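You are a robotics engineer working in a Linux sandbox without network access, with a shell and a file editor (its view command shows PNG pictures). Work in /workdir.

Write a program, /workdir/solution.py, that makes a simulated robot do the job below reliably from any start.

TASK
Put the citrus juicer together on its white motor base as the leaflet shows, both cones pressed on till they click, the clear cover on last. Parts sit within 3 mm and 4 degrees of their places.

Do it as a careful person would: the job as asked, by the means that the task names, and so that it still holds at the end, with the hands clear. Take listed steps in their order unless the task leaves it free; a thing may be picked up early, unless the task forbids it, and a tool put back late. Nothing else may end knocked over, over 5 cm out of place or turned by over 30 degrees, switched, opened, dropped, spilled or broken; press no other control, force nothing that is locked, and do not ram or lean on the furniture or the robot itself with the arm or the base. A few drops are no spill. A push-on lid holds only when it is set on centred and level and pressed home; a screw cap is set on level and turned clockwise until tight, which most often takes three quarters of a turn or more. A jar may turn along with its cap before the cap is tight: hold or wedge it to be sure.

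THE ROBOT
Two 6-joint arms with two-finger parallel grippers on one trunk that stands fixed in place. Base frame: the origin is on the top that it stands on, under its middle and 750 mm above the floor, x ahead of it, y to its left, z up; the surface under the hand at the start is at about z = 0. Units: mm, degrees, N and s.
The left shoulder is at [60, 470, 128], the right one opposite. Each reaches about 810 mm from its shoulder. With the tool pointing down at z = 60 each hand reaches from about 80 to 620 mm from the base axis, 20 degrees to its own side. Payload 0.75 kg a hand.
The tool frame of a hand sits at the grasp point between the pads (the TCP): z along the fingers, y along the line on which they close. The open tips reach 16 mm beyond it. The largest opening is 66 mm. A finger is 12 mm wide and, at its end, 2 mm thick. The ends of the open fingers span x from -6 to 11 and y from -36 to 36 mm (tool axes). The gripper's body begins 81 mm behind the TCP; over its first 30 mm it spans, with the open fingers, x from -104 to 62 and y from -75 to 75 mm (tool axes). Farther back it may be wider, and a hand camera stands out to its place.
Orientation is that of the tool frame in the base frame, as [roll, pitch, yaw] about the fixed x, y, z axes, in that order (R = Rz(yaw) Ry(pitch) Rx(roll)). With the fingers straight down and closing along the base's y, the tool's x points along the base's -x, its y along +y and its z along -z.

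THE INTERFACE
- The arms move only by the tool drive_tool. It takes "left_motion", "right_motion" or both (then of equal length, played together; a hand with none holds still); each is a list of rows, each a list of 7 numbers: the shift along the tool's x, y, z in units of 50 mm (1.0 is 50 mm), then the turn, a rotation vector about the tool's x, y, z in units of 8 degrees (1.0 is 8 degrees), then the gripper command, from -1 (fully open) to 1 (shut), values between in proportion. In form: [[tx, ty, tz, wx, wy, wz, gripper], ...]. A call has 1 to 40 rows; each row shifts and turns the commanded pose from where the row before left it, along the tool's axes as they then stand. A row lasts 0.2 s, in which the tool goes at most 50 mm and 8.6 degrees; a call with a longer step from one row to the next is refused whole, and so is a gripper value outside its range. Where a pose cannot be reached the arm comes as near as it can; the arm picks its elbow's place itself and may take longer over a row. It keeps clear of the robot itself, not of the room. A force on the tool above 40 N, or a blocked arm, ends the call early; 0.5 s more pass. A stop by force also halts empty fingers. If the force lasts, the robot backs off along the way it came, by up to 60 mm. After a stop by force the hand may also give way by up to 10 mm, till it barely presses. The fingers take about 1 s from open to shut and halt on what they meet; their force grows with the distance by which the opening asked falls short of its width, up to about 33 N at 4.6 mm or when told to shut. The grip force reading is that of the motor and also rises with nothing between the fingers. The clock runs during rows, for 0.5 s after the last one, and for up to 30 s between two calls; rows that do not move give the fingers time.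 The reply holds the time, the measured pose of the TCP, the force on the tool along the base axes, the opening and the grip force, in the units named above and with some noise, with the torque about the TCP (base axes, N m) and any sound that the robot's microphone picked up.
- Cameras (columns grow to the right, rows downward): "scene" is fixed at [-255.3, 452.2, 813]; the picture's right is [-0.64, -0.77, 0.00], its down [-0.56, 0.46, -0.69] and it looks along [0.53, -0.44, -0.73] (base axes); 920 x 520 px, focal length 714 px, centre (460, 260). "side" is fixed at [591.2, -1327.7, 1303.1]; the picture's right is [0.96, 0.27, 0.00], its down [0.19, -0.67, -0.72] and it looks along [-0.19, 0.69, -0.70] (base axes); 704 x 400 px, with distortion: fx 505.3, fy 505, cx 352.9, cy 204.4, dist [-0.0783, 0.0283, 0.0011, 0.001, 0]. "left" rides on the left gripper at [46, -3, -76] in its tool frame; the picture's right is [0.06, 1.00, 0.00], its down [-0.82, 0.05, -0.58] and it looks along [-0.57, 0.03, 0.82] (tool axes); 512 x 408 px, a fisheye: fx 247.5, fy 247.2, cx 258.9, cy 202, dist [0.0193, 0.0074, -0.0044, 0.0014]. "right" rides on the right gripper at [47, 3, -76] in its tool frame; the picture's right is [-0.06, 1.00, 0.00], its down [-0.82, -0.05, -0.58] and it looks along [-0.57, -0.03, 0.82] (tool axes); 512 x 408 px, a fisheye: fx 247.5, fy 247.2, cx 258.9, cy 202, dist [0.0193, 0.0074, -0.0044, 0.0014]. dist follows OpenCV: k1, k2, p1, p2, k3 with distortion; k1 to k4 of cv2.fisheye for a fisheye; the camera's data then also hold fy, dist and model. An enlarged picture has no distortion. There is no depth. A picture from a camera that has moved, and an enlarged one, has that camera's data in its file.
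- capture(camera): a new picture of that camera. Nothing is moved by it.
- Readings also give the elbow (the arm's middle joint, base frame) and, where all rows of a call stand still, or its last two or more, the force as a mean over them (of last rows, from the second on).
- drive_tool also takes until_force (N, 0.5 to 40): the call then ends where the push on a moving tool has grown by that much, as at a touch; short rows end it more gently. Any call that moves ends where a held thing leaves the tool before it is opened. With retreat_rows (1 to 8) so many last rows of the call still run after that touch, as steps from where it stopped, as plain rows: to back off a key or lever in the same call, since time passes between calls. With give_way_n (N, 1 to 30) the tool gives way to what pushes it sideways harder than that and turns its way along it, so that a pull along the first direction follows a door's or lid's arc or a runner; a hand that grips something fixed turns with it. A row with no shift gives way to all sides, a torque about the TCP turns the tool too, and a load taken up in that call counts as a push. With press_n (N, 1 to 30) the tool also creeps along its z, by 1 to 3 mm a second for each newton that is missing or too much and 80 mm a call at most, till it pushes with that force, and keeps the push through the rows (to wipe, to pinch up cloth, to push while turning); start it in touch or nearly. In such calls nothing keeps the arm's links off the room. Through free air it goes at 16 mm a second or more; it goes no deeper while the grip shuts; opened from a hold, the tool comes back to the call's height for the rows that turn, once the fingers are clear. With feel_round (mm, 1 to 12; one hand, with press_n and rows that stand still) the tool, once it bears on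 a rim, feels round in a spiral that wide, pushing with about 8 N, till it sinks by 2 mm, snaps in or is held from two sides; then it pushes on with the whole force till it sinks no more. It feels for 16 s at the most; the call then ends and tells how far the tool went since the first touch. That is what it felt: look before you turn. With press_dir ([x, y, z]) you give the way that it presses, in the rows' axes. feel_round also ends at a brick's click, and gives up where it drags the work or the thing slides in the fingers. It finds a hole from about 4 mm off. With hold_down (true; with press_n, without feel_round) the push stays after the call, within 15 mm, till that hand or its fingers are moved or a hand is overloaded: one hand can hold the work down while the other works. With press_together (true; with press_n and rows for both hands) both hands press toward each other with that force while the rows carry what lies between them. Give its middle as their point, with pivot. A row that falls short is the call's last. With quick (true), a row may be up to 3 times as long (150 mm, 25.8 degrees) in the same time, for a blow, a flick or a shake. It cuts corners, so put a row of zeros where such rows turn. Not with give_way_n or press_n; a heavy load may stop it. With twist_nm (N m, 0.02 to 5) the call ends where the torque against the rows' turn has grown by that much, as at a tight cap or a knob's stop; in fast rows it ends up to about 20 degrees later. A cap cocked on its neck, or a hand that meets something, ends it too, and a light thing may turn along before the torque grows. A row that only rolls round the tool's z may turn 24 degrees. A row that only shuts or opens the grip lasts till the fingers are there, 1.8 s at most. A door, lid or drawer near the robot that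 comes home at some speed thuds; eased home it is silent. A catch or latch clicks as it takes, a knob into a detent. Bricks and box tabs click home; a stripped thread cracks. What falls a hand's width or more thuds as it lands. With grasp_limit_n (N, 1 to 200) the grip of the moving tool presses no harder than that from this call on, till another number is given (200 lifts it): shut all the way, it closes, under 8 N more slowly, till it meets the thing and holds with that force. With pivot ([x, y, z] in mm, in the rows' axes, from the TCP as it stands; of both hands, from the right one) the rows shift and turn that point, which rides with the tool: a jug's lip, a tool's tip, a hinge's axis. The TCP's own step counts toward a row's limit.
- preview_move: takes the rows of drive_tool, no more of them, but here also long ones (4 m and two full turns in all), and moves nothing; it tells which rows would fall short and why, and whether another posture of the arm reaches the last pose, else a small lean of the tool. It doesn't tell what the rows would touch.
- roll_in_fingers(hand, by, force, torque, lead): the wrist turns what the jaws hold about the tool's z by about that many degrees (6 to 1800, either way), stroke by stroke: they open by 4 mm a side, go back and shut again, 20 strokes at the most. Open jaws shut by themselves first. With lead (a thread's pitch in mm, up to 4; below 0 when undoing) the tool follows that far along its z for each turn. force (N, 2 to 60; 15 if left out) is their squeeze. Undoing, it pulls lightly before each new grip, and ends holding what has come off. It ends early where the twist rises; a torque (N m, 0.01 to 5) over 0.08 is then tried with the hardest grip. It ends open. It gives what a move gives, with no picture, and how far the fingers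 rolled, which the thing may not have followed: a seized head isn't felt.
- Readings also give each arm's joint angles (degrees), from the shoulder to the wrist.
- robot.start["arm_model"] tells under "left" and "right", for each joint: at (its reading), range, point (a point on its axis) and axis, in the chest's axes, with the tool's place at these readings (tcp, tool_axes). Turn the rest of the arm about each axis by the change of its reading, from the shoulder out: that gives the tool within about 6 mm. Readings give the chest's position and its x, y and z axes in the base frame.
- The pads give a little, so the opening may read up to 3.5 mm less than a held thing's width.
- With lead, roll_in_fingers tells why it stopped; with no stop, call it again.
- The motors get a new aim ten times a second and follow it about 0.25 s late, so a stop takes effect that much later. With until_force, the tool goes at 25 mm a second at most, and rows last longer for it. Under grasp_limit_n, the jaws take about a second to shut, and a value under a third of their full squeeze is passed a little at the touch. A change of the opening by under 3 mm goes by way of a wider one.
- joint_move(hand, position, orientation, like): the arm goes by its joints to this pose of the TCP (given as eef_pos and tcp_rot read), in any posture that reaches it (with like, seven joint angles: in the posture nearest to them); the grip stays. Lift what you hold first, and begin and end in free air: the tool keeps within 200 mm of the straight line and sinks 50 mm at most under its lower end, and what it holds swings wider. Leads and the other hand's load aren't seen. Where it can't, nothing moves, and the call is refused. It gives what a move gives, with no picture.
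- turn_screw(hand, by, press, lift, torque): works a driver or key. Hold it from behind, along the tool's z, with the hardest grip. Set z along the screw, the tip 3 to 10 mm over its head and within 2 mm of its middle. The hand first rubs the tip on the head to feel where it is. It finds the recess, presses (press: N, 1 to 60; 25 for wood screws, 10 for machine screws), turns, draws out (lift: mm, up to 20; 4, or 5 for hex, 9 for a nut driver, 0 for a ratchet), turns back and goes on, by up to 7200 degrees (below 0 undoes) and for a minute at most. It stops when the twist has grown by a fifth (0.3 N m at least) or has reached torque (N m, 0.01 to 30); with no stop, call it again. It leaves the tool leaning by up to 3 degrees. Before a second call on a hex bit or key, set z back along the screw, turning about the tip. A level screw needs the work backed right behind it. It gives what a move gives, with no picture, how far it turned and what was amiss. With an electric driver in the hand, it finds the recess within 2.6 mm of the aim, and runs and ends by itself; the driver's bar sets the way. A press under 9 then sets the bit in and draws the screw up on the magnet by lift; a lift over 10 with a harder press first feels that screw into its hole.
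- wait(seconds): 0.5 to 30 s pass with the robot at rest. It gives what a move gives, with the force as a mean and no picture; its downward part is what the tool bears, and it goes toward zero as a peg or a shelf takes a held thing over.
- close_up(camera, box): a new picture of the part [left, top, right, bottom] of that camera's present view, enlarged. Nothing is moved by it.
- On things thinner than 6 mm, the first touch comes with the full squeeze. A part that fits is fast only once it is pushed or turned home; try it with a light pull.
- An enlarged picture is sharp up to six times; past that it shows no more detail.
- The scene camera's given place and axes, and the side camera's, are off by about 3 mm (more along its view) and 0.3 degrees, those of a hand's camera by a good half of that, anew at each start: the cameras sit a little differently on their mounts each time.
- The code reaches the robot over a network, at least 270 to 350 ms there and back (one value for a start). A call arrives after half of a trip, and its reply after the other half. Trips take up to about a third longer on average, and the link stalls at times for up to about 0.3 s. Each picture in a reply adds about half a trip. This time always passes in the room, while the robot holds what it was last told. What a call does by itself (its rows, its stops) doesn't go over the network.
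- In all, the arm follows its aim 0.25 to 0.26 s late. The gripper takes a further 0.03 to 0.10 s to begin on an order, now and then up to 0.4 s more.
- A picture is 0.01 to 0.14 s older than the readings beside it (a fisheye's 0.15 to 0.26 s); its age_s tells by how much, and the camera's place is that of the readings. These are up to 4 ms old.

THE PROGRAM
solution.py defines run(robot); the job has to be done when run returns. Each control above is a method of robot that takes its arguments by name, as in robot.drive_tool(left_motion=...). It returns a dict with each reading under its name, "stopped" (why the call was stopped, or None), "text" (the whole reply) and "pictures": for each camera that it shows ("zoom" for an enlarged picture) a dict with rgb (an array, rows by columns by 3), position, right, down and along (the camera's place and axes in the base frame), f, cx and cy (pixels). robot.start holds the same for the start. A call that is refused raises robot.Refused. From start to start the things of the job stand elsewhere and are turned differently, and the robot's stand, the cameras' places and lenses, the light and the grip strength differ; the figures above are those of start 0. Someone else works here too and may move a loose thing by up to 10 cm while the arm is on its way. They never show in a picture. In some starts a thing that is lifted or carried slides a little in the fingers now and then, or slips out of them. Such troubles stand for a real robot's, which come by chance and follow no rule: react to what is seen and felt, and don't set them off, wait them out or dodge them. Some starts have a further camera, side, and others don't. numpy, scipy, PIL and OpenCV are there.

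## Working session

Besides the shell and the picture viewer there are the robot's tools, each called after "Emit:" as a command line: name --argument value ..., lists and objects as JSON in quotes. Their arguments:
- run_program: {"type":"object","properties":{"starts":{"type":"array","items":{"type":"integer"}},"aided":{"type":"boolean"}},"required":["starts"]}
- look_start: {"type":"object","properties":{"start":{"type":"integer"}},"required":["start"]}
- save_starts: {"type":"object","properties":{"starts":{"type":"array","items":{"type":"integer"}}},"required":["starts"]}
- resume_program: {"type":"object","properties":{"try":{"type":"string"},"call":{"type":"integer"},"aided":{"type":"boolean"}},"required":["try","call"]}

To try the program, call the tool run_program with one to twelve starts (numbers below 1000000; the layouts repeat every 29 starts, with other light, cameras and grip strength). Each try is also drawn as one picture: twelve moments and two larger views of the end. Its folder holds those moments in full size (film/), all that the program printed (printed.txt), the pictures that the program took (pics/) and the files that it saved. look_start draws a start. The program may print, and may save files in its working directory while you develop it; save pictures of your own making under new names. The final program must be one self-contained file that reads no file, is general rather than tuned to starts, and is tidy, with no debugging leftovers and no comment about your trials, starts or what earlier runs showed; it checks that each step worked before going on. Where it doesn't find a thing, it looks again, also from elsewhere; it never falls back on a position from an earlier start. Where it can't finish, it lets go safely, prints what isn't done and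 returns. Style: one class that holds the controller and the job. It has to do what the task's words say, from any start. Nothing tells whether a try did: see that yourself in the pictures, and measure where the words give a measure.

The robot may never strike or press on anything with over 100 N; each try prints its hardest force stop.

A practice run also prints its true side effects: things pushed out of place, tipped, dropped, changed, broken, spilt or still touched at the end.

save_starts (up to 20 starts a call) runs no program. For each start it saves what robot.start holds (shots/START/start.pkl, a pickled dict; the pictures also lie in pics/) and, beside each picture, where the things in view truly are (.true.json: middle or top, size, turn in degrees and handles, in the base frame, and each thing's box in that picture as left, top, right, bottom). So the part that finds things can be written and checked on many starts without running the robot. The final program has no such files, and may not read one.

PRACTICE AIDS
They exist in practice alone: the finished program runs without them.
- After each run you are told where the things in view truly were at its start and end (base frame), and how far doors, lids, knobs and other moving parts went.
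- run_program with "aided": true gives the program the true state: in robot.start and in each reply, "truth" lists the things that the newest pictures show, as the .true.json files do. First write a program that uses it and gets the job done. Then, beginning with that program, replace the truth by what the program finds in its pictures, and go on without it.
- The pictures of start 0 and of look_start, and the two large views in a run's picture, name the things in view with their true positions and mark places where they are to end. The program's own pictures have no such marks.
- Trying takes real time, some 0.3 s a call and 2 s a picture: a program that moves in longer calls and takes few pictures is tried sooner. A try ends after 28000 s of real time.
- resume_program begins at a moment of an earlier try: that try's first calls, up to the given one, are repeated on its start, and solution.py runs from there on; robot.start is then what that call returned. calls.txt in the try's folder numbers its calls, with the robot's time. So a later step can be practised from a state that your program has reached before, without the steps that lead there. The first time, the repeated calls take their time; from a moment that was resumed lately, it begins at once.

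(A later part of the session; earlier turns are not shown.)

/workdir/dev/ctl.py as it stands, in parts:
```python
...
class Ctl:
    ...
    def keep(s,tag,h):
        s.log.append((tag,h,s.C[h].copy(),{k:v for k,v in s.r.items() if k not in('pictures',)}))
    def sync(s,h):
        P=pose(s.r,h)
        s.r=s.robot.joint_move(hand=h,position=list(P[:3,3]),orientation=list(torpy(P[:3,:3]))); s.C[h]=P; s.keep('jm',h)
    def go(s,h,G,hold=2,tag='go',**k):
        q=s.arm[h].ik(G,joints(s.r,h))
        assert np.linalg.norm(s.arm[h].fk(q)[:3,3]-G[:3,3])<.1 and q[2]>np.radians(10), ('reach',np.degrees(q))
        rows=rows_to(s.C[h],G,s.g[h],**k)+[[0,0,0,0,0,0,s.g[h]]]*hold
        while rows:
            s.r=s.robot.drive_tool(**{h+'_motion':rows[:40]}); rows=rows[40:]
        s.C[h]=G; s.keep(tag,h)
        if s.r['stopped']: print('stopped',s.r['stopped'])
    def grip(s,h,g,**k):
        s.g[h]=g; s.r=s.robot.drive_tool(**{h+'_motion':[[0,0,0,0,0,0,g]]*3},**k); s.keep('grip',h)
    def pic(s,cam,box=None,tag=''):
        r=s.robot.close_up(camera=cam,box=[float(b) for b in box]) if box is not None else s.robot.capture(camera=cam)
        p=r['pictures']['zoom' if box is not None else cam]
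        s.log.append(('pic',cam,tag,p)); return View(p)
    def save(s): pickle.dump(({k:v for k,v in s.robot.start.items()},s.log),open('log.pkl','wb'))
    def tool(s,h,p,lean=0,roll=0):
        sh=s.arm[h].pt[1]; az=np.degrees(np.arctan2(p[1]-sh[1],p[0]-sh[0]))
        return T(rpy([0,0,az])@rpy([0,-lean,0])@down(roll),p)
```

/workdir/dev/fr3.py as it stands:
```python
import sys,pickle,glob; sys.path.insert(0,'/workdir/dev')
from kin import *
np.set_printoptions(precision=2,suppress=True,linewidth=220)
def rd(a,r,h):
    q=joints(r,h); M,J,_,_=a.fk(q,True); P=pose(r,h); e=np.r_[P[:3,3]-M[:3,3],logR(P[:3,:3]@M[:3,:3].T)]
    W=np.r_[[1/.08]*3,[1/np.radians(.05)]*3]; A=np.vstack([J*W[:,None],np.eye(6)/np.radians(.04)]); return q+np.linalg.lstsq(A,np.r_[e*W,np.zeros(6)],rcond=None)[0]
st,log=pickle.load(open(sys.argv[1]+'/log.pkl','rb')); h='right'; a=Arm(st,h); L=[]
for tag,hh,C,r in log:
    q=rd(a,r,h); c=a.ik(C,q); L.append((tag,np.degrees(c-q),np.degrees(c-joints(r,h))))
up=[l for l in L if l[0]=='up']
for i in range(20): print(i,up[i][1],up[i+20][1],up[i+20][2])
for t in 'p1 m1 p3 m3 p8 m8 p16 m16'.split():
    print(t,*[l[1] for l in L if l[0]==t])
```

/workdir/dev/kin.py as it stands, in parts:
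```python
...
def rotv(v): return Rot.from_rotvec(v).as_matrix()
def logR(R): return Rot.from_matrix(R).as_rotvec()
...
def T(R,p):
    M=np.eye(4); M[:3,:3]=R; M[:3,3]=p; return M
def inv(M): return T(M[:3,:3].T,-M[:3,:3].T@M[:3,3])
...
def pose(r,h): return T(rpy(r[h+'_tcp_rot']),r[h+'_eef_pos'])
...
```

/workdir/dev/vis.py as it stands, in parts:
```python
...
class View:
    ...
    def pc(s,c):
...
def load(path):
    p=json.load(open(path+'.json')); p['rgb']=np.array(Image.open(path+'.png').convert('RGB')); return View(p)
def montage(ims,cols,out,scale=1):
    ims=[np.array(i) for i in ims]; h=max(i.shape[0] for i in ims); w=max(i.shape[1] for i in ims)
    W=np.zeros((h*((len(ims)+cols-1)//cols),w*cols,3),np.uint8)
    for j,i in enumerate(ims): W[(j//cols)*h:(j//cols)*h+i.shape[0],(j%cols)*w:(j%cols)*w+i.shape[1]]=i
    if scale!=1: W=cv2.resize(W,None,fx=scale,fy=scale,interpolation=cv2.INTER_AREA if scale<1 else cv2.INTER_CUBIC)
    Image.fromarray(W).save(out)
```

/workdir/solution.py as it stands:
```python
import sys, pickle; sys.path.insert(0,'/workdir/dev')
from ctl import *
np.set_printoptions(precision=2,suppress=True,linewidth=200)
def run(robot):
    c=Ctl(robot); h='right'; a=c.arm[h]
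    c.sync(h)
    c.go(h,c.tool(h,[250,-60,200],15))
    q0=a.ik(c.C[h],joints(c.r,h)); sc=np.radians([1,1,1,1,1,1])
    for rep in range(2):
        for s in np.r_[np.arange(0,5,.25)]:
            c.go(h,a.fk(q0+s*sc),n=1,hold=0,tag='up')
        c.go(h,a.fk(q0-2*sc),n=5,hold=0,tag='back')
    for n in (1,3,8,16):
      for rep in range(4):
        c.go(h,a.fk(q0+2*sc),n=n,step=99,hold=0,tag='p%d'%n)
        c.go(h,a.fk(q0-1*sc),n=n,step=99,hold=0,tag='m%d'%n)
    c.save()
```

Emit:
run_program --starts '[5]'

```text
start 5: the program crashed; ended at 52 s after 45 calls; force stops 0; side effects: none; picture: runs/011_start5/film.png
truly, at the start (base frame, mm): juicer motor base middle [199.0, -58.0, 29.0], turned -88.0 degrees; drive spindle middle [305.0, -62.0, 48.0], turned 78.0 degrees; juicer jug middle [240.0, 108.0, 30.0], turned 175.0 degrees; pulp strainer middle [232.0, -216.0, 11.0], turned 88.0 degrees; pulp sweep middle [146.0, 277.0, 8.0], turned 106.0 degrees; juicer cover middle [335.0, -416.0, 40.0], turned 110.0 degrees; small juicing cone middle [367.0, -64.0, 17.0], turned -71.0 degrees; large juicing cone middle [366.0, 21.0, 24.0], turned 76.0 degrees; leaflet middle [553.0, 10.0, 133.0], turned -101.0 degrees; pepper mill knob middle [298.0, 390.0, 9.0], turned 90.0 degrees; mill spring middle [218.0, 370.0, 8.0], turned 90.0 degrees; pepper grinder ring middle [313.0, 465.0, 7.0], turned 90.0 degrees; pepper mill foot middle [213.0, 443.0, 10.0], turned 90.0 degrees; pepper mill body middle [233.0, 530.0, 44.0], turned 90.0 degrees; pepper mill head middle [333.0, 553.0, 17.0], turned -90.0 degrees
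truly, at the end (base frame, mm): juicer motor base middle [199.0, -58.0, 29.0], turned -88.0 degrees; drive spindle middle [305.0, -62.0, 48.0], turned 78.0 degrees; juicer jug middle [240.0, 108.0, 30.0], turned 175.0 degrees; pulp strainer middle [232.0, -216.0, 11.0], turned 88.0 degrees; pulp sweep middle [146.0, 277.0, 8.0], turned 106.0 degrees; juicer cover middle [335.0, -416.0, 40.0], turned 110.0 degrees; small juicing cone middle [367.0, -64.0, 17.0], turned -71.0 degrees; large juicing cone middle [366.0, 21.0, 24.0], turned 76.0 degrees; pepper mill knob middle [298.0, 390.0, 9.0], turned 90.0 degrees; mill spring middle [218.0, 370.0, 8.0], turned 90.0 degrees; leaflet middle [553.0, 10.0, 133.0], turned -101.0 degrees; pepper grinder ring middle [313.0, 465.0, 7.0], turned 90.0 degrees; pepper mill foot middle [213.0, 443.0, 10.0], turned 90.0 degrees; pepper mill body middle [233.0, 530.0, 44.0], turned 90.0 degrees; pepper mill head middle [333.0, 553.0, 17.0], turned -90.0 degrees
Traceback (most recent call last):
  File "solution.py", line 15, in run
    c.go(h,a.fk(q0+2*sc),n=n,step=99,hold=0,tag='p%d'%n)
    ~~~~^^^^^^^^^^^^^^^^^^^^^^^^^^^^^^^^^^^^^^^^^^^^^^^^
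  File "/workdir/dev/ctl.py", line 18, in go
    s.r=s.robot.drive_tool(**{h+'_motion':rows[:40]}); rows=rows[40:]
        ~~~~~~~~~~~~~~~~~~^^^^^^^^^^^^^^^^^^^^^^^^^^^
Refused: row 1 steps farther than a row can; nothing moved
```

```bash
cd /workdir; python dev/fr3.py runs/011_start5
```

```text
Traceback (most recent call last):
  File "/workdir/dev/fr3.py", line 7, in <module>
    st,log=pickle.load(open(sys.argv[1]+'/log.pkl','rb')); h='right'; a=Arm(st,h); L=[]
                       ~~~~^^^^^^^^^^^^^^^^^^^^^^^^^^^^^
FileNotFoundError: [Errno 2] No such file or directory: 'runs/011_start5/log.pkl'
```

```bash
cd /workdir; sed -i 's/for n in (1,3,8,16):/for n in (1,3,8,16):/; s/q0+2\*sc),n=n/q0+1.5*sc),n=n/; s/q0-1\*sc),n=n/q0-.5*sc),n=n/; s/q0-2\*sc),n=5/q0-1*sc),n=5/' solution.py; cat solution.py | tail -8
```

```text
        for s in np.r_[np.arange(0,5,.25)]:
            c.go(h,a.fk(q0+s*sc),n=1,hold=0,tag='up')
        c.go(h,a.fk(q0-1*sc),n=5,hold=0,tag='back')
    for n in (1,3,8,16):
      for rep in range(4):
        c.go(h,a.fk(q0+1.5*sc),n=n,step=99,hold=0,tag='p%d'%n)
        c.go(h,a.fk(q0-.5*sc),n=n,step=99,hold=0,tag='m%d'%n)
    c.save()
```

Emit:
run_program --starts '[5]'

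```text
start 5: the program ran to its end; ended at 124 s after 76 calls; force stops 0; side effects: none; picture: runs/012_start5/film.png
truly, at the start (base frame, mm): juicer motor base middle [199.0, -58.0, 29.0], turned -88.0 degrees; drive spindle middle [305.0, -62.0, 48.0], turned 78.0 degrees; juicer jug middle [240.0, 108.0, 30.0], turned 175.0 degrees; pulp strainer middle [232.0, -216.0, 11.0], turned 88.0 degrees; pulp sweep middle [146.0, 277.0, 8.0], turned 106.0 degrees; juicer cover middle [335.0, -416.0, 40.0], turned 110.0 degrees; small juicing cone middle [367.0, -64.0, 17.0], turned -71.0 degrees; large juicing cone middle [366.0, 21.0, 24.0], turned 76.0 degrees; leaflet middle [553.0, 10.0, 133.0], turned -101.0 degrees; pepper mill knob middle [298.0, 390.0, 9.0], turned 90.0 degrees; mill spring middle [218.0, 370.0, 8.0], turned 90.0 degrees; pepper grinder ring middle [313.0, 465.0, 7.0], turned 90.0 degrees; pepper mill foot middle [213.0, 443.0, 10.0], turned 90.0 degrees; pepper mill body middle [233.0, 530.0, 44.0], turned 90.0 degrees; pepper mill head middle [333.0, 553.0, 17.0], turned -90.0 degrees
truly, at the end (base frame, mm): juicer motor base middle [199.0, -58.0, 29.0], turned -88.0 degrees; drive spindle middle [305.0, -62.0, 48.0], turned 78.0 degrees; juicer jug middle [240.0, 108.0, 30.0], turned 175.0 degrees; pulp strainer middle [232.0, -216.0, 11.0], turned 88.0 degrees; pulp sweep middle [146.0, 277.0, 8.0], turned 106.0 degrees; juicer cover middle [335.0, -416.0, 40.0], turned 110.0 degrees; small juicing cone middle [367.0, -64.0, 17.0], turned -71.0 degrees; large juicing cone middle [366.0, 21.0, 24.0], turned 76.0 degrees; pepper mill knob middle [298.0, 390.0, 9.0], turned 90.0 degrees; mill spring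 middle [218.0, 370.0, 8.0], turned 90.0 degrees; leaflet middle [553.0, 10.0, 133.0], turned -101.0 degrees; pepper grinder ring middle [313.0, 465.0, 7.0], turned 90.0 degrees; pepper mill foot middle [213.0, 443.0, 10.0], turned 90.0 degrees; pepper mill body middle [233.0, 530.0, 44.0], turned 90.0 degrees; pepper mill head middle [333.0, 553.0, 17.0], turned -90.0 degrees
```

```bash
cd /workdir; python dev/fr3.py runs/012_start5
```

```text
0 [ 0.15 -2.1  -0.31  0.2   0.17 -0.35] [ 0.46 -0.99  0.11  0.18  0.1   0.51] [ 0.43 -0.98  0.06  0.2   0.07  0.55]
1 [ 0.08 -1.77 -0.29  0.18  0.43  0.03] [ 0.43 -0.74  0.21  0.09 -0.09  0.42] [ 0.38 -0.73  0.21  0.05 -0.08  0.4 ]
2 [ 0.04 -1.49 -0.22  0.07  0.37  0.05] [ 0.22 -0.49 -0.34  0.13  0.16  0.27] [ 0.23 -0.48 -0.34  0.1   0.17  0.25]
3 [-0.06 -1.21 -0.02  0.28  0.19 -0.07] [ 0.29 -0.24 -0.2   0.05  0.38  0.4 ] [ 0.28 -0.23 -0.19  0.05  0.42  0.4 ]
4 [ 0.04 -0.97 -0.09  0.3   0.06  0.05] [ 0.22 -0.08 -0.3   0.07  0.17  0.33] [ 0.23 -0.08 -0.34  0.1   0.17  0.35]
5 [ 0.09 -0.71 -0.09  0.33  0.07  0.13] [ 0.31 -0.   -0.26 -0.05  0.33  0.5 ] [ 0.28 -0.03 -0.29 -0.05  0.32  0.5 ]
6 [ 0.07 -0.47  0.06  0.33  0.16  0.14] [ 0.18  0.05 -0.36  0.18  0.42  0.33] [ 0.13  0.12 -0.44  0.2   0.37  0.35]
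7 [ 0.22 -0.24 -0.19  0.19  0.43  0.34] [ 0.15 -0.15 -0.24  0.32  0.01  0.29] [ 0.18 -0.13 -0.29  0.35  0.02  0.3 ]
8 [ 0.13 -0.11 -0.28 -0.01  0.51  0.25] [ 0.25 -0.07 -0.28  0.19  0.21  0.46] [ 0.23 -0.08 -0.34  0.2   0.17  0.45]
9 [-0.12 -0.33 -0.04  0.25  0.24 -0.01] [ 0.26 -0.24 -0.09  0.18  0.23  0.43] [ 0.28 -0.23 -0.09  0.15  0.22  0.4 ]
10 [ 0.07 -0.17 -0.05  0.02  0.45  0.17] [ 0.35 -0.06 -0.23 -0.01  0.45  0.56] [ 0.33 -0.08 -0.24 -0.    0.47  0.55]
11 [ 0.04 -0.21 -0.03  0.26  0.61  0.18] [ 0.24 -0.13 -0.05  0.26  0.35  0.42] [ 0.18 -0.13 -0.09  0.25  0.32  0.4 ]
12 [-0.07 -0.38  0.06  0.33  0.27  0.06] [ 0.34  0.04 -0.29 -0.03  0.37  0.23] [ 0.33  0.02 -0.34 -0.    0.37  0.25]
13 [-0.01 -0.17 -0.17  0.23  0.44 -0.23] [ 0.18  0.15 -0.42  0.23  0.48  0.11] [ 0.18  0.17 -0.39  0.25  0.52  0.1 ]
14 [ 0.04 -0.13  0.06 -0.    0.24 -0.08] [ 0.3   0.04 -0.2  -0.01  0.39  0.25] [ 0.33  0.02 -0.24 -0.    0.37  0.25]
15 [ 0.01 -0.15  0.04  0.25  0.21 -0.09] [ 0.28 -0.13 -0.1   0.06  0.19  0.28] [ 0.28 -0.13 -0.09  0.05  0.22  0.3 ]
16 [ 0.16 -0.17  0.19  0.02  0.25  0.07] [ 0.11 -0.04 -0.23  0.3   0.35  0.16] [ 0.13 -0.08 -0.24  0.3   0.37  0.15]
17 [ 0.02 -0.12  0.15  0.24  0.22 -0.02] [ 0.12 -0.29 -0.16  0.07  0.22  0.2 ] [ 0.08 -0.33 -0.19  0.05  0.22  0.2 ]
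18 [ 0.04 -0.2   0.13  0.24  0.15  0.07] [ 0.11 -0.32 -0.03  0.32  0.26  0.25] [ 0.13 -0.28 -0.04  0.3   0.27  0.25]
19 [ 0.06  0.02 -0.12  0.11  0.32  0.1 ] [ 0.07 -0.23 -0.1   0.13  0.4   0.27] [ 0.08 -0.23 -0.09  0.15  0.42  0.3 ]
p1 [ 0.74  0.05 -0.69  0.19  1.08  0.65] [ 0.33 -0.18  0.02  0.17  0.51  0.35] [ 0.17 -0.59  0.33  0.13  0.64  0.13] [ 0.51 -0.25 -0.05  0.16  0.55  0.44]
m1 [ 0.08 -1.96 -0.56 -0.28 -0.36 -0.15] [-0.35 -2.34 -0.5  -0.36 -0.43 -0.44] [-0.38 -2.43 -0.75 -0.1  -0.19 -0.16] [-0.12 -2.27 -0.41 -0.18 -0.35 -0.26]
p3 [ 0.19 -0.28 -0.34  0.31  0.57  0.15] [ 0.22 -0.1   0.21  0.18  0.09  0.14] [ 0.41 -0.08 -0.03  0.1   0.27  0.35] [ 0.33 -0.04 -0.25  0.21  0.34  0.24]
m3 [ 0.06 -2.   -1.14 -0.47 -0.13  0.03] [ 0.01 -2.11 -0.72 -0.2  -0.32 -0.15] [-0.1  -2.08 -0.76 -0.25 -0.25 -0.18] [-0.14 -2.04 -0.76 -0.31 -0.22 -0.25]
p8 [ 0.15 -0.15  0.07  0.29  0.3   0.14] [ 0.21 -0.06 -0.04  0.21  0.26  0.13] [ 0.25  0.01 -0.2   0.03  0.38  0.27] [ 0.22  0.1  -0.3  -0.08  0.25  0.27]
m8 [ 0.08 -2.1  -0.8  -0.47 -0.19  0.04] [-0.23 -2.09 -0.85 -0.21 -0.27 -0.36] [-0.16 -1.8  -1.03 -0.3  -0.03 -0.16] [-0.07 -1.91 -0.63 -0.4  -0.25 -0.05]
p16 [ 0.16 -0.07 -0.17  0.19  0.12  0.15] [ 0.31  0.01 -0.26  0.07  0.23  0.35] [ 0.12 -0.13  0.17  0.21 -0.03  0.23] [ 0.31 -0.   -0.51  0.2   0.29 -0.03]
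m16 [-0.05 -2.04 -0.79 -0.21 -0.03  0.03] [ 0.07 -1.95 -0.67 -0.5  -0.32  0.17] [ 0.07 -2.06 -0.84 -0.19 -0.26  0.23] [ 0.03 -2.   -0.66 -0.48 -0.39  0.06]
```

```bash
cd /workdir; python -c "
import sys; sys.path.insert(0,'dev')
from vis import *
import glob
fs=sorted(glob.glob('runs/004_start0/pics/02*.png'))+sorted(glob.glob('runs/006_start18/pics/0[0-2]*_right.png'))[:3]
print(fs)
montage([Image.open(f).convert('RGB') for f in fs[:6]],3,'pics/a.png',1)
"; cat runs/004_start0/pics/023_zoom.json; cat runs/004_start0/pics/022_right.json
```

```text
['runs/004_start0/pics/022_right.png', 'runs/004_start0/pics/023_zoom.png', 'runs/004_start0/pics/024_zoom.png', 'runs/006_start18/pics/000_right.png', 'runs/006_start18/pics/008_right.png', 'runs/006_start18/pics/012_right.png']
{"position": [190.5, -104.3, 300.2], "right": [0.0574, 0.998, -0.0285], "down": [0.8223, -0.0311, 0.5682], "along": [0.5661, -0.0561, -0.8224], "f": 344.4, "cx": 258.0, "cy": 456.9, "age_s": 0.209}{"position": [190.5, -104.3, 300.0], "right": [0.0574, 0.998, -0.029], "down": [0.8225, -0.0308, 0.568], "along": [0.566, -0.0565, -0.8225], "f": 247.5, "cx": 258.9, "cy": 202.0, "fy": 247.2, "dist": [0.0193, 0.0074, -0.0044, 0.0014], "model": "fisheye", "age_s": 0.187}
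```

View /workdir/pics/a.png

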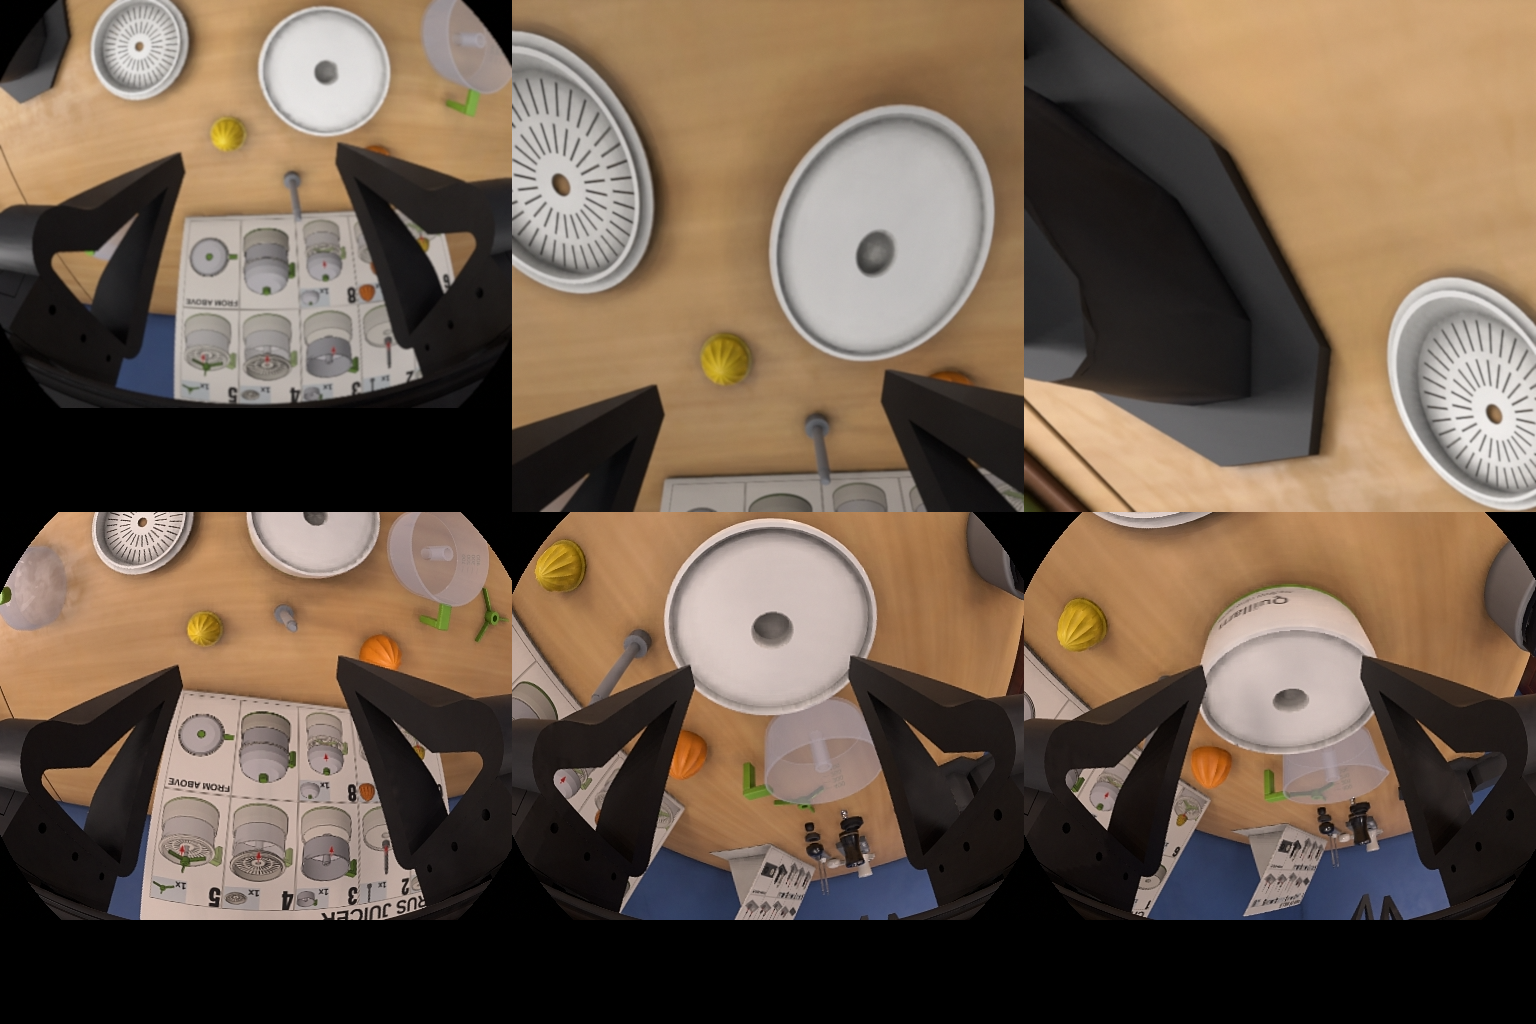

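```bash
cd /workdir; cat > solution.py <<'EOF'
import sys, pickle; sys.path.insert(0,'/workdir/dev')
from ctl import *
def run(robot):
    c=Ctl(robot)
    for h,sg in(('right',-1),('left',1)):
        c.sync(h)
        c.go(h,c.tool(h,[300,sg*300,200],-10))
        for g in(-1,0,.85):
            c.grip(h,g); c.r=robot.wait(seconds=.5); c.keep('w',h)
            c.pic(h,[140,60,380,300],'z')
        c.pic(h,None,'f')
    c.save()
EOF
```

```text
(no output)
```

Emit:
run_program --starts '[1,2,3,4]'

```text
start 1: the program ran to its end; ended at 31 s after 24 calls; force stops 0; side effects: none; picture: runs/013_start1/film.png
truly, at the start (base frame, mm): juicer motor base middle [203.0, 18.0, 29.0], turned -89.0 degrees; drive spindle middle [340.0, -72.0, 48.0], turned 58.0 degrees; juicer jug middle [223.0, 202.0, 30.0], turned -177.0 degrees; pulp strainer middle [80.0, -179.0, 11.0], turned -18.0 degrees; pulp sweep middle [385.0, 269.0, 8.0], turned -107.0 degrees; juicer cover middle [311.0, -363.0, 40.0], turned -24.0 degrees; small juicing cone middle [320.0, -217.0, 17.0], turned -63.0 degrees; large juicing cone middle [506.0, 241.0, 24.0], turned -161.0 degrees; leaflet middle [538.0, -86.0, 133.0], turned -86.0 degrees; pepper mill knob middle [298.0, 440.0, 9.0], turned 90.0 degrees; mill spring middle [218.0, 420.0, 8.0], turned 90.0 degrees; pepper grinder ring middle [313.0, 515.0, 7.0], turned 90.0 degrees; pepper mill foot middle [213.0, 493.0, 10.0], turned 90.0 degrees; pepper mill body middle [233.0, 580.0, 44.0], turned 90.0 degrees
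truly, at the end (base frame, mm): juicer motor base middle [203.0, 18.0, 29.0], turned -89.0 degrees; juicer jug middle [223.0, 202.0, 30.0], turned -177.0 degrees; pulp strainer middle [80.0, -179.0, 11.0], turned -18.0 degrees; pulp sweep middle [385.0, 269.0, 8.0], turned -107.0 degrees; juicer cover middle [311.0, -363.0, 40.0], turned -24.0 degrees; small juicing cone middle [320.0, -217.0, 17.0], turned -63.0 degrees; large juicing cone middle [506.0, 241.0, 24.0], turned -161.0 degrees; pepper mill knob middle [298.0, 440.0, 9.0], turned 90.0 degrees; mill spring middle [218.0, 420.0, 8.0], turned 90.0 degrees; pepper mill foot middle [213.0, 493.0, 10.0], turned 90.0 degrees; pepper grinder ring middle [313.0, 515.0, 7.0], turned 90.0 degrees; pepper mill body middle [233.0, 580.0, 44.0], turned 90.0 degrees; leaflet middle [538.0, -86.0, 133.0], turned -86.0 degrees; pepper mill head middle [333.0, 603.0, 17.0], turned -90.0 degrees; spinach cannelloni middle [162.0, -672.0, 22.0], turned -91.0 degrees; pepper grinder shaft middle [348.0, 695.0, 69.0], turned -90.0 degrees

start 2: the program ran to its end; ended at 29 s after 24 calls; force stops 0; side effects: none; picture: runs/013_start2/film.png
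truly, at the start (base frame, mm): juicer motor base middle [204.0, -54.0, 29.0], turned 173.0 degrees; drive spindle middle [327.0, -154.0, 48.0], turned 83.0 degrees; juicer jug middle [220.0, 125.0, 30.0], turned -175.0 degrees; pulp strainer middle [165.0, -251.0, 11.0], turned 90.0 degrees; pulp sweep middle [269.0, 274.0, 8.0], turned 52.0 degrees; juicer cover middle [346.0, -428.0, 40.0], turned 177.0 degrees; small juicing cone middle [289.0, -230.0, 17.0], turned 42.0 degrees; large juicing cone middle [355.0, 67.0, 24.0], turned 92.0 degrees; leaflet middle [550.0, 37.0, 133.0], turned -105.0 degrees; pepper mill knob middle [298.0, 390.0, 9.0], turned 90.0 degrees; mill spring middle [218.0, 370.0, 8.0], turned 90.0 degrees; pepper mill foot middle [213.0, 443.0, 10.0], turned 90.0 degrees; pepper grinder ring middle [313.0, 465.0, 7.0], turned 90.0 degrees
truly, at the end (base frame, mm): juicer motor base middle [204.0, -54.0, 29.0], turned 173.0 degrees; drive spindle middle [327.0, -154.0, 48.0], turned 83.0 degrees; juicer jug middle [220.0, 125.0, 30.0], turned -175.0 degrees; pulp strainer middle [165.0, -251.0, 11.0], turned 90.0 degrees; pulp sweep middle [269.0, 274.0, 8.0], turned 52.0 degrees; juicer cover middle [346.0, -428.0, 40.0], turned 177.0 degrees; small juicing cone middle [289.0, -230.0, 17.0], turned 42.0 degrees; large juicing cone middle [355.0, 67.0, 24.0], turned 92.0 degrees; pepper mill knob middle [298.0, 390.0, 9.0], turned 90.0 degrees; mill spring middle [218.0, 370.0, 8.0], turned 90.0 degrees; pepper grinder ring middle [313.0, 465.0, 7.0], turned 90.0 degrees; pepper mill foot middle [213.0, 443.0, 10.0], turned 90.0 degrees; pepper mill body middle [233.0, 530.0, 44.0], turned 90.0 degrees; pepper mill head middle [333.0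, 553.0, 17.0], turned -90.0 degrees; leaflet middle [550.0, 37.0, 133.0], turned -105.0 degrees; pepper grinder shaft middle [348.0, 645.0, 69.0], turned -90.0 degrees

start 3: the program ran to its end; ended at 32 s after 24 calls; force stops 0; side effects: none; picture: runs/013_start3/film.png
truly, at the start (base frame, mm): juicer motor base middle [225.0, -37.0, 29.0], turned -87.0 degrees; drive spindle middle [357.0, 2.0, 48.0], turned 71.0 degrees; juicer jug middle [170.0, 129.0, 30.0], turned -176.0 degrees; pulp strainer middle [203.0, -246.0, 11.0], turned -37.0 degrees; pulp sweep middle [140.0, 310.0, 8.0], turned 26.0 degrees; juicer cover middle [396.0, -478.0, 40.0], turned -177.0 degrees; small juicing cone middle [353.0, -177.0, 17.0], turned 71.0 degrees; large juicing cone middle [368.0, 100.0, 24.0], turned -33.0 degrees; leaflet middle [552.0, 49.0, 133.0], turned -93.0 degrees; pepper mill knob middle [298.0, 390.0, 9.0], turned 90.0 degrees; mill spring middle [218.0, 370.0, 8.0], turned 90.0 degrees; pepper grinder ring middle [313.0, 465.0, 7.0], turned 90.0 degrees; pepper mill foot middle [213.0, 443.0, 10.0], turned 90.0 degrees; pepper mill body middle [233.0, 530.0, 44.0], turned 90.0 degrees; pepper mill head middle [333.0, 553.0, 17.0], turned -90.0 degrees
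truly, at the end (base frame, mm): juicer motor base middle [225.0, -37.0, 29.0], turned -87.0 degrees; drive spindle middle [357.0, 2.0, 48.0], turned 71.0 degrees; juicer jug middle [170.0, 129.0, 30.0], turned -176.0 degrees; pulp strainer middle [203.0, -246.0, 11.0], turned -37.0 degrees; pulp sweep middle [140.0, 310.0, 8.0], turned 26.0 degrees; juicer cover middle [396.0, -478.0, 40.0], turned -177.0 degrees; small juicing cone middle [353.0, -177.0, 17.0], turned 71.0 degrees; large juicing cone middle [368.0, 100.0, 24.0], turned -33.0 degrees; pepper mill knob middle [298.0, 390.0, 9.0], turned 90.0 degrees; mill spring middle [218.0, 370.0, 8.0], turned 90.0 degrees; pepper grinder ring middle [313.0, 465.0, 7.0], turned 90.0 degrees; pepper mill foot middle [213.0, 443.0, 10.0], turned 90.0 degrees; pepper mill body middle [233.0, 530.0, 44.0], turned 90.0 degrees; pepper mill head middle [333.0, 553.0, 17.0], turned -90.0 degrees; leaflet middle [552.0, 49.0, 133.0], turned -93.0 degrees; pepper grinder shaft middle [348.0, 645.0, 69.0], turned -90.0 degrees

start 4: the program ran to its end; ended at 30 s after 24 calls; force stops 0; side effects: none; picture: runs/013_start4/film.png
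truly, at the start (base frame, mm): juicer motor base middle [173.0, 21.0, 29.0], turned 16.0 degrees; drive spindle middle [296.0, 6.0, 48.0], turned 106.0 degrees; juicer jug middle [146.0, 225.0, 30.0], turned -12.0 degrees; pulp strainer middle [219.0, -167.0, 11.0], turned 89.0 degrees; pulp sweep middle [338.0, 289.0, 8.0], turned 50.0 degrees; juicer cover middle [233.0, -363.0, 40.0], turned -133.0 degrees; small juicing cone middle [352.0, -140.0, 17.0], turned -10.0 degrees; large juicing cone middle [316.0, 84.0, 24.0], turned 38.0 degrees; leaflet middle [541.0, -20.0, 133.0], turned -95.0 degrees; pepper mill knob middle [298.0, 440.0, 9.0], turned 90.0 degrees; mill spring middle [218.0, 420.0, 8.0], turned 90.0 degrees; pepper grinder ring middle [313.0, 515.0, 7.0], turned 90.0 degrees; pepper mill foot middle [213.0, 493.0, 10.0], turned 90.0 degrees; pepper mill body middle [233.0, 580.0, 44.0], turned 90.0 degrees; pepper mill head middle [333.0, 603.0, 17.0], turned -90.0 degrees; pepper grinder shaft middle [348.0, 695.0, 69.0], turned -90.0 degrees
truly, at the end (base frame, mm): juicer motor base middle [173.0, 21.0, 29.0], turned 16.0 degrees; drive spindle middle [296.0, 6.0, 48.0], turned 106.0 degrees; juicer jug middle [146.0, 225.0, 30.0], turned -12.0 degrees; pulp strainer middle [219.0, -167.0, 11.0], turned 89.0 degrees; pulp sweep middle [338.0, 289.0, 8.0], turned 50.0 degrees; juicer cover middle [233.0, -363.0, 40.0], turned -133.0 degrees; small juicing cone middle [352.0, -140.0, 17.0], turned -10.0 degrees; large juicing cone middle [316.0, 84.0, 24.0], turned 38.0 degrees; pepper mill knob middle [298.0, 440.0, 9.0], turned 90.0 degrees; mill spring middle [218.0, 420.0, 8.0], turned 90.0 degrees; pepper mill foot middle [213.0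, 493.0, 10.0], turned 90.0 degrees; pepper grinder ring middle [313.0, 515.0, 7.0], turned 90.0 degrees; pepper mill body middle [233.0, 580.0, 44.0], turned 90.0 degrees; pepper mill head middle [333.0, 603.0, 17.0], turned -90.0 degrees; leaflet middle [541.0, -20.0, 133.0], turned -95.0 degrees; pepper grinder shaft middle [348.0, 695.0, 69.0], turned -90.0 degrees
```

```bash
cd /workdir; python -c "
import sys; sys.path.insert(0,'dev')
from vis import *
import glob
fs=sorted(glob.glob('runs/013_start1/pics/0[0-9]*zoom.png'))
print(fs)
montage([(255*(np.array(Image.open(f).convert('RGB'))/255.)**.6).astype(np.uint8) for f in fs[:6]],3,'pics/a.png',1)
"
```

```text
['runs/013_start1/pics/006_zoom.png', 'runs/013_start1/pics/010_zoom.png', 'runs/013_start1/pics/013_zoom.png', 'runs/013_start1/pics/021_zoom.png', 'runs/013_start1/pics/024_zoom.png', 'runs/013_start1/pics/028_zoom.png']
```

View /workdir/pics/a.png

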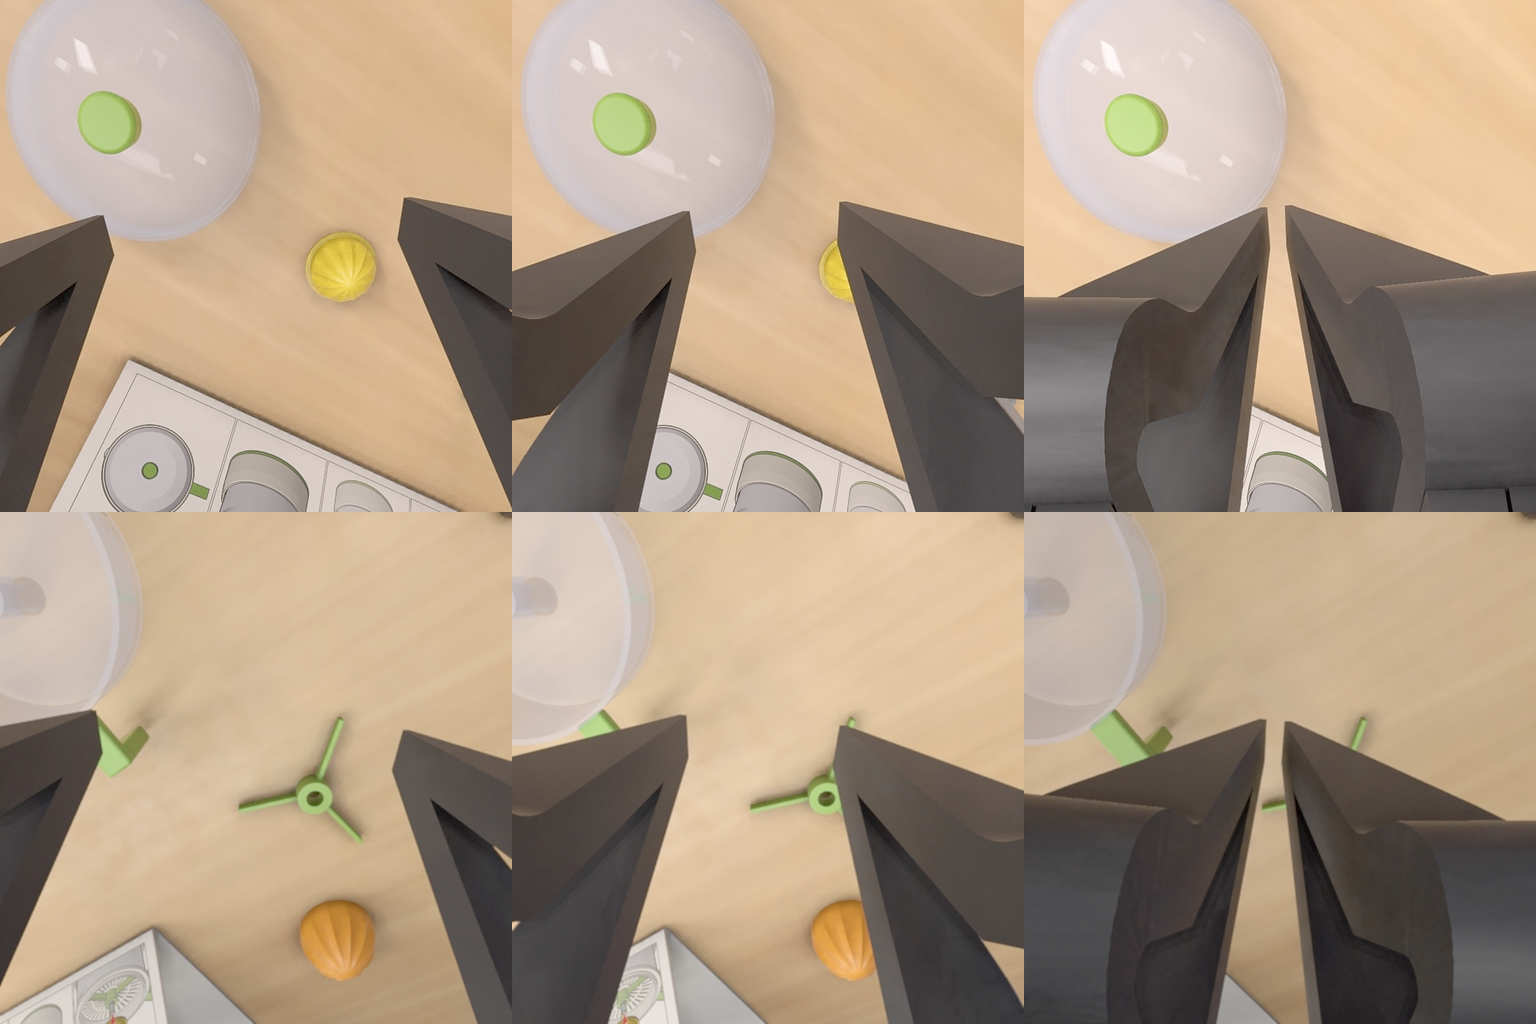

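```bash
cd /workdir; cat > dev/fing.py <<'EOF'
import sys,pickle,glob; sys.path.insert(0,'/workdir/dev')
from vis import *
from scipy.optimize import least_squares
np.set_printoptions(precision=2,suppress=True,linewidth=220)
D=[]
for d in sorted(glob.glob('runs/013_*')):
    st,log=pickle.load(open(d+'/log.pkl','rb'))
    for l in log:
        if l[0]=='w': r=l[3]
        if l[0]=='pic' and l[2]=='z':
            h=l[1]; v=View(l[3]); TC=inv(pose(r,h))@v.T
            g=cv2.GaussianBlur(v.rgb.max(2).astype(np.float32),(0,0),.7)
            G=cv2.resize(g,None,fx=4,fy=4,interpolation=cv2.INTER_LINEAR)
            m=(G<.5*(30+np.percentile(g,70))).astype(np.uint8); m=cv2.morphologyEx(m,cv2.MORPH_OPEN,np.ones((7,7),np.uint8))
            P=np.concatenate([c[:,0] for c in cv2.findContours(m,cv2.RETR_LIST,cv2.CHAIN_APPROX_NONE)[0]]); P=(P[::8]+.5)/4
            D.append(dict(key=(d,h),v=v,TC=TC,op=r[h+'_opening'],P=P))
            print(d,h,TC[:3,3],np.degrees(logR(TC[:3,:3])),r[h+'_opening'],v.f)
keys=sorted({d['key'] for d in D})
def poly(x,op,s):
    return np.array([[x[0],x[1],-20],[x[2],x[3],16],[x[4],x[3],16],[x[4],x[5],16],[x[6],x[7],0]])*[1,s,1]+[0,s*op/2,0]
def res(x,sel=None):
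    R=[];S=[]
    for i,d in enumerate(D):
        k=8+6*keys.index(d['key']); C=d['TC']@T(rotv(np.radians(x[k+3:k+6])),x[k:k+3]); I=inv(C)
        for s in(-1,1):
            u=d['v'].pc(poly(x,d['op'],s)@I[:3,:3].T+I[:3,3])
            for j in range(4):
                a,b=u[j],u[j+1]; L=np.linalg.norm(b-a); t=(b-a)/L; n=np.array([-t[1],t[0]])
                if sel is None or isinstance(sel,float):
                    al=(d['P']-a)@t; kk=(al>1)&(al<L-1)&(np.abs((d['P']-a)@n)<sel); S.append(kk)
                else: kk=sel[len(R)]
                R.append((d['P'][kk]-a)@n)
    if isinstance(sel,float): return S
    return np.r_[np.concatenate(R)*.3,x[8:]/np.tile([1.5,1.5,1.5,.1,.1,.1],len(keys))]
x=np.r_[-15,3,-6,0,6,2,11,10,np.zeros(6*len(keys))]
for th in(20.,14.,10.,6.,4.,2.,2.):
    S=res(x,th); x=least_squares(res,x,args=(S,),loss='soft_l1',f_scale=.3).x; r=res(x,S); print(th,x[:8],np.median(np.abs(r))/.3,len(r))
print(x[8:].reshape(-1,6))
ims=[]
for d in D[:6]:
    k=8+6*keys.index(d['key']); I=inv(d['TC']@T(rotv(np.radians(x[k+3:k+6])),x[k:k+3])); im=d['v'].rgb.copy()
    for s in(-1,1): cv2.polylines(im,[np.round((d['v'].pc(poly(x,d['op'],s)@I[:3,:3].T+I[:3,3])-.5)*16).astype(np.int32)],False,(255,0,0),1,cv2.LINE_AA,4)
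    ims.append(im)
montage(ims,3,'pics/a.png')
EOF
time python dev/fing.py
```

```text
runs/013_start1 right [ 46.07   3.62 -74.86] [-26.79 -28.52  90.25] 65.9 432.4
runs/013_start1 right [ 46.29   3.64 -74.98] [-26.83 -28.56  90.26] 33.3 432.4
runs/013_start1 right [ 46.16   3.64 -75.06] [-26.78 -28.49  90.28] 3.9 432.4
runs/013_start1 left [ 46.43  -2.29 -75.5 ] [-28.   -26.44  83.71] 65.9 432.4
runs/013_start1 left [ 46.28  -2.67 -75.53] [-28.02 -26.44  83.68] 33.0 432.4
runs/013_start1 left [ 46.14  -2.42 -75.77] [-28.06 -26.45  83.66] 4.1 432.4
runs/013_start2 right [ 46.09   3.36 -75.46] [-26.8  -28.54  90.24] 66.0 432.4
runs/013_start2 right [ 46.     2.88 -75.19] [-26.85 -28.49  90.19] 33.1 432.4
runs/013_start2 right [ 45.84   3.18 -75.58] [-26.79 -28.41  90.23] 4.0 432.4
runs/013_start2 left [ 45.88  -2.39 -75.81] [-28.04 -26.47  83.66] 65.8 432.4
runs/013_start2 left [ 46.18  -2.49 -75.65] [-28.05 -26.53  83.63] 33.1 432.4
runs/013_start2 left [ 46.23  -2.61 -75.7 ] [-28.   -26.52  83.61] 3.9 432.4
runs/013_start3 right [ 45.79   3.47 -75.18] [-26.86 -28.59  90.25] 65.9 432.4
runs/013_start3 right [ 46.18   3.4  -75.25] [-26.91 -28.63  90.18] 33.1 432.4
runs/013_start3 right [ 46.1    3.32 -75.32] [-26.86 -28.59  90.21] 3.8 432.4
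runs/013_start3 left [ 46.16  -2.62 -75.66] [-28.15 -26.39  83.71] 66.3 432.4
runs/013_start3 left [ 46.14  -2.48 -75.67] [-28.15 -26.38  83.67] 33.2 432.4
runs/013_start3 left [ 46.07  -2.34 -75.48] [-28.14 -26.42  83.65] 3.9 432.4
runs/013_start4 right [ 46.39   1.96 -75.46] [-26.88 -28.55  90.2 ] 65.8 432.4
runs/013_start4 right [ 46.35   1.96 -75.37] [-26.85 -28.61  90.22] 32.9 432.4
runs/013_start4 right [ 46.36   2.04 -75.26] [-26.87 -28.6   90.15] 4.2 432.4
runs/013_start4 left [ 46.52  -3.11 -75.74] [-28.18 -26.45  83.7 ] 66.1 432.4
runs/013_start4 left [ 46.44  -3.45 -75.36] [-28.11 -26.47  83.65] 33.0 432.4
runs/013_start4 left [ 46.6   -3.19 -75.52] [-28.14 -26.46  83.62] 4.2 432.4
20.0 [-15.59   3.84  -1.55  -0.16   7.4    4.95  11.56   9.34] 0.6245050541070328 6681
14.0 [-14.36   3.65  -1.1   -0.03   8.39   2.77  11.93   8.83] 0.43126643007493953 6309
10.0 [-14.39   3.66  -1.12  -0.02   8.71   1.73  11.84   9.07] 0.391226986847897 6020
6.0 [-14.37   3.66  -1.14  -0.01   8.76   1.56  11.84   9.01] 0.3780882308438479 5989
4.0 [-14.38   3.66  -1.15  -0.01   8.76   1.55  11.85   8.97] 0.37495468359475903 5941
2.0 [-14.35   3.66  -1.15  -0.     8.77   1.52  11.83   9.07] 0.3669320645849393 5871
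2.0 [-14.34   3.66  -1.14  -0.     8.78   1.53  11.83   9.11] 0.36285408506826 5866
[[ 0.62 -0.15  4.14  0.    0.02 -0.27]
 [-1.    1.08  1.08 -0.    0.   -0.04]
 [-1.35 -0.96 -3.    0.   -0.08  0.09]
 [ 0.77  0.22  0.49 -0.02 -0.05  0.08]
 [-1.51  1.48 -2.6  -0.03  0.43 -0.03]
 [ 0.35 -0.75 -2.65  0.02 -0.2  -0.02]
 [ 1.67 -0.96 -2.29  0.01 -0.03  0.09]
 [ 0.97  1.48  1.06 -0.   -0.05 -0.08]]
real	0m42.679s
user	0m48.688s
sys	0m0.320s
```

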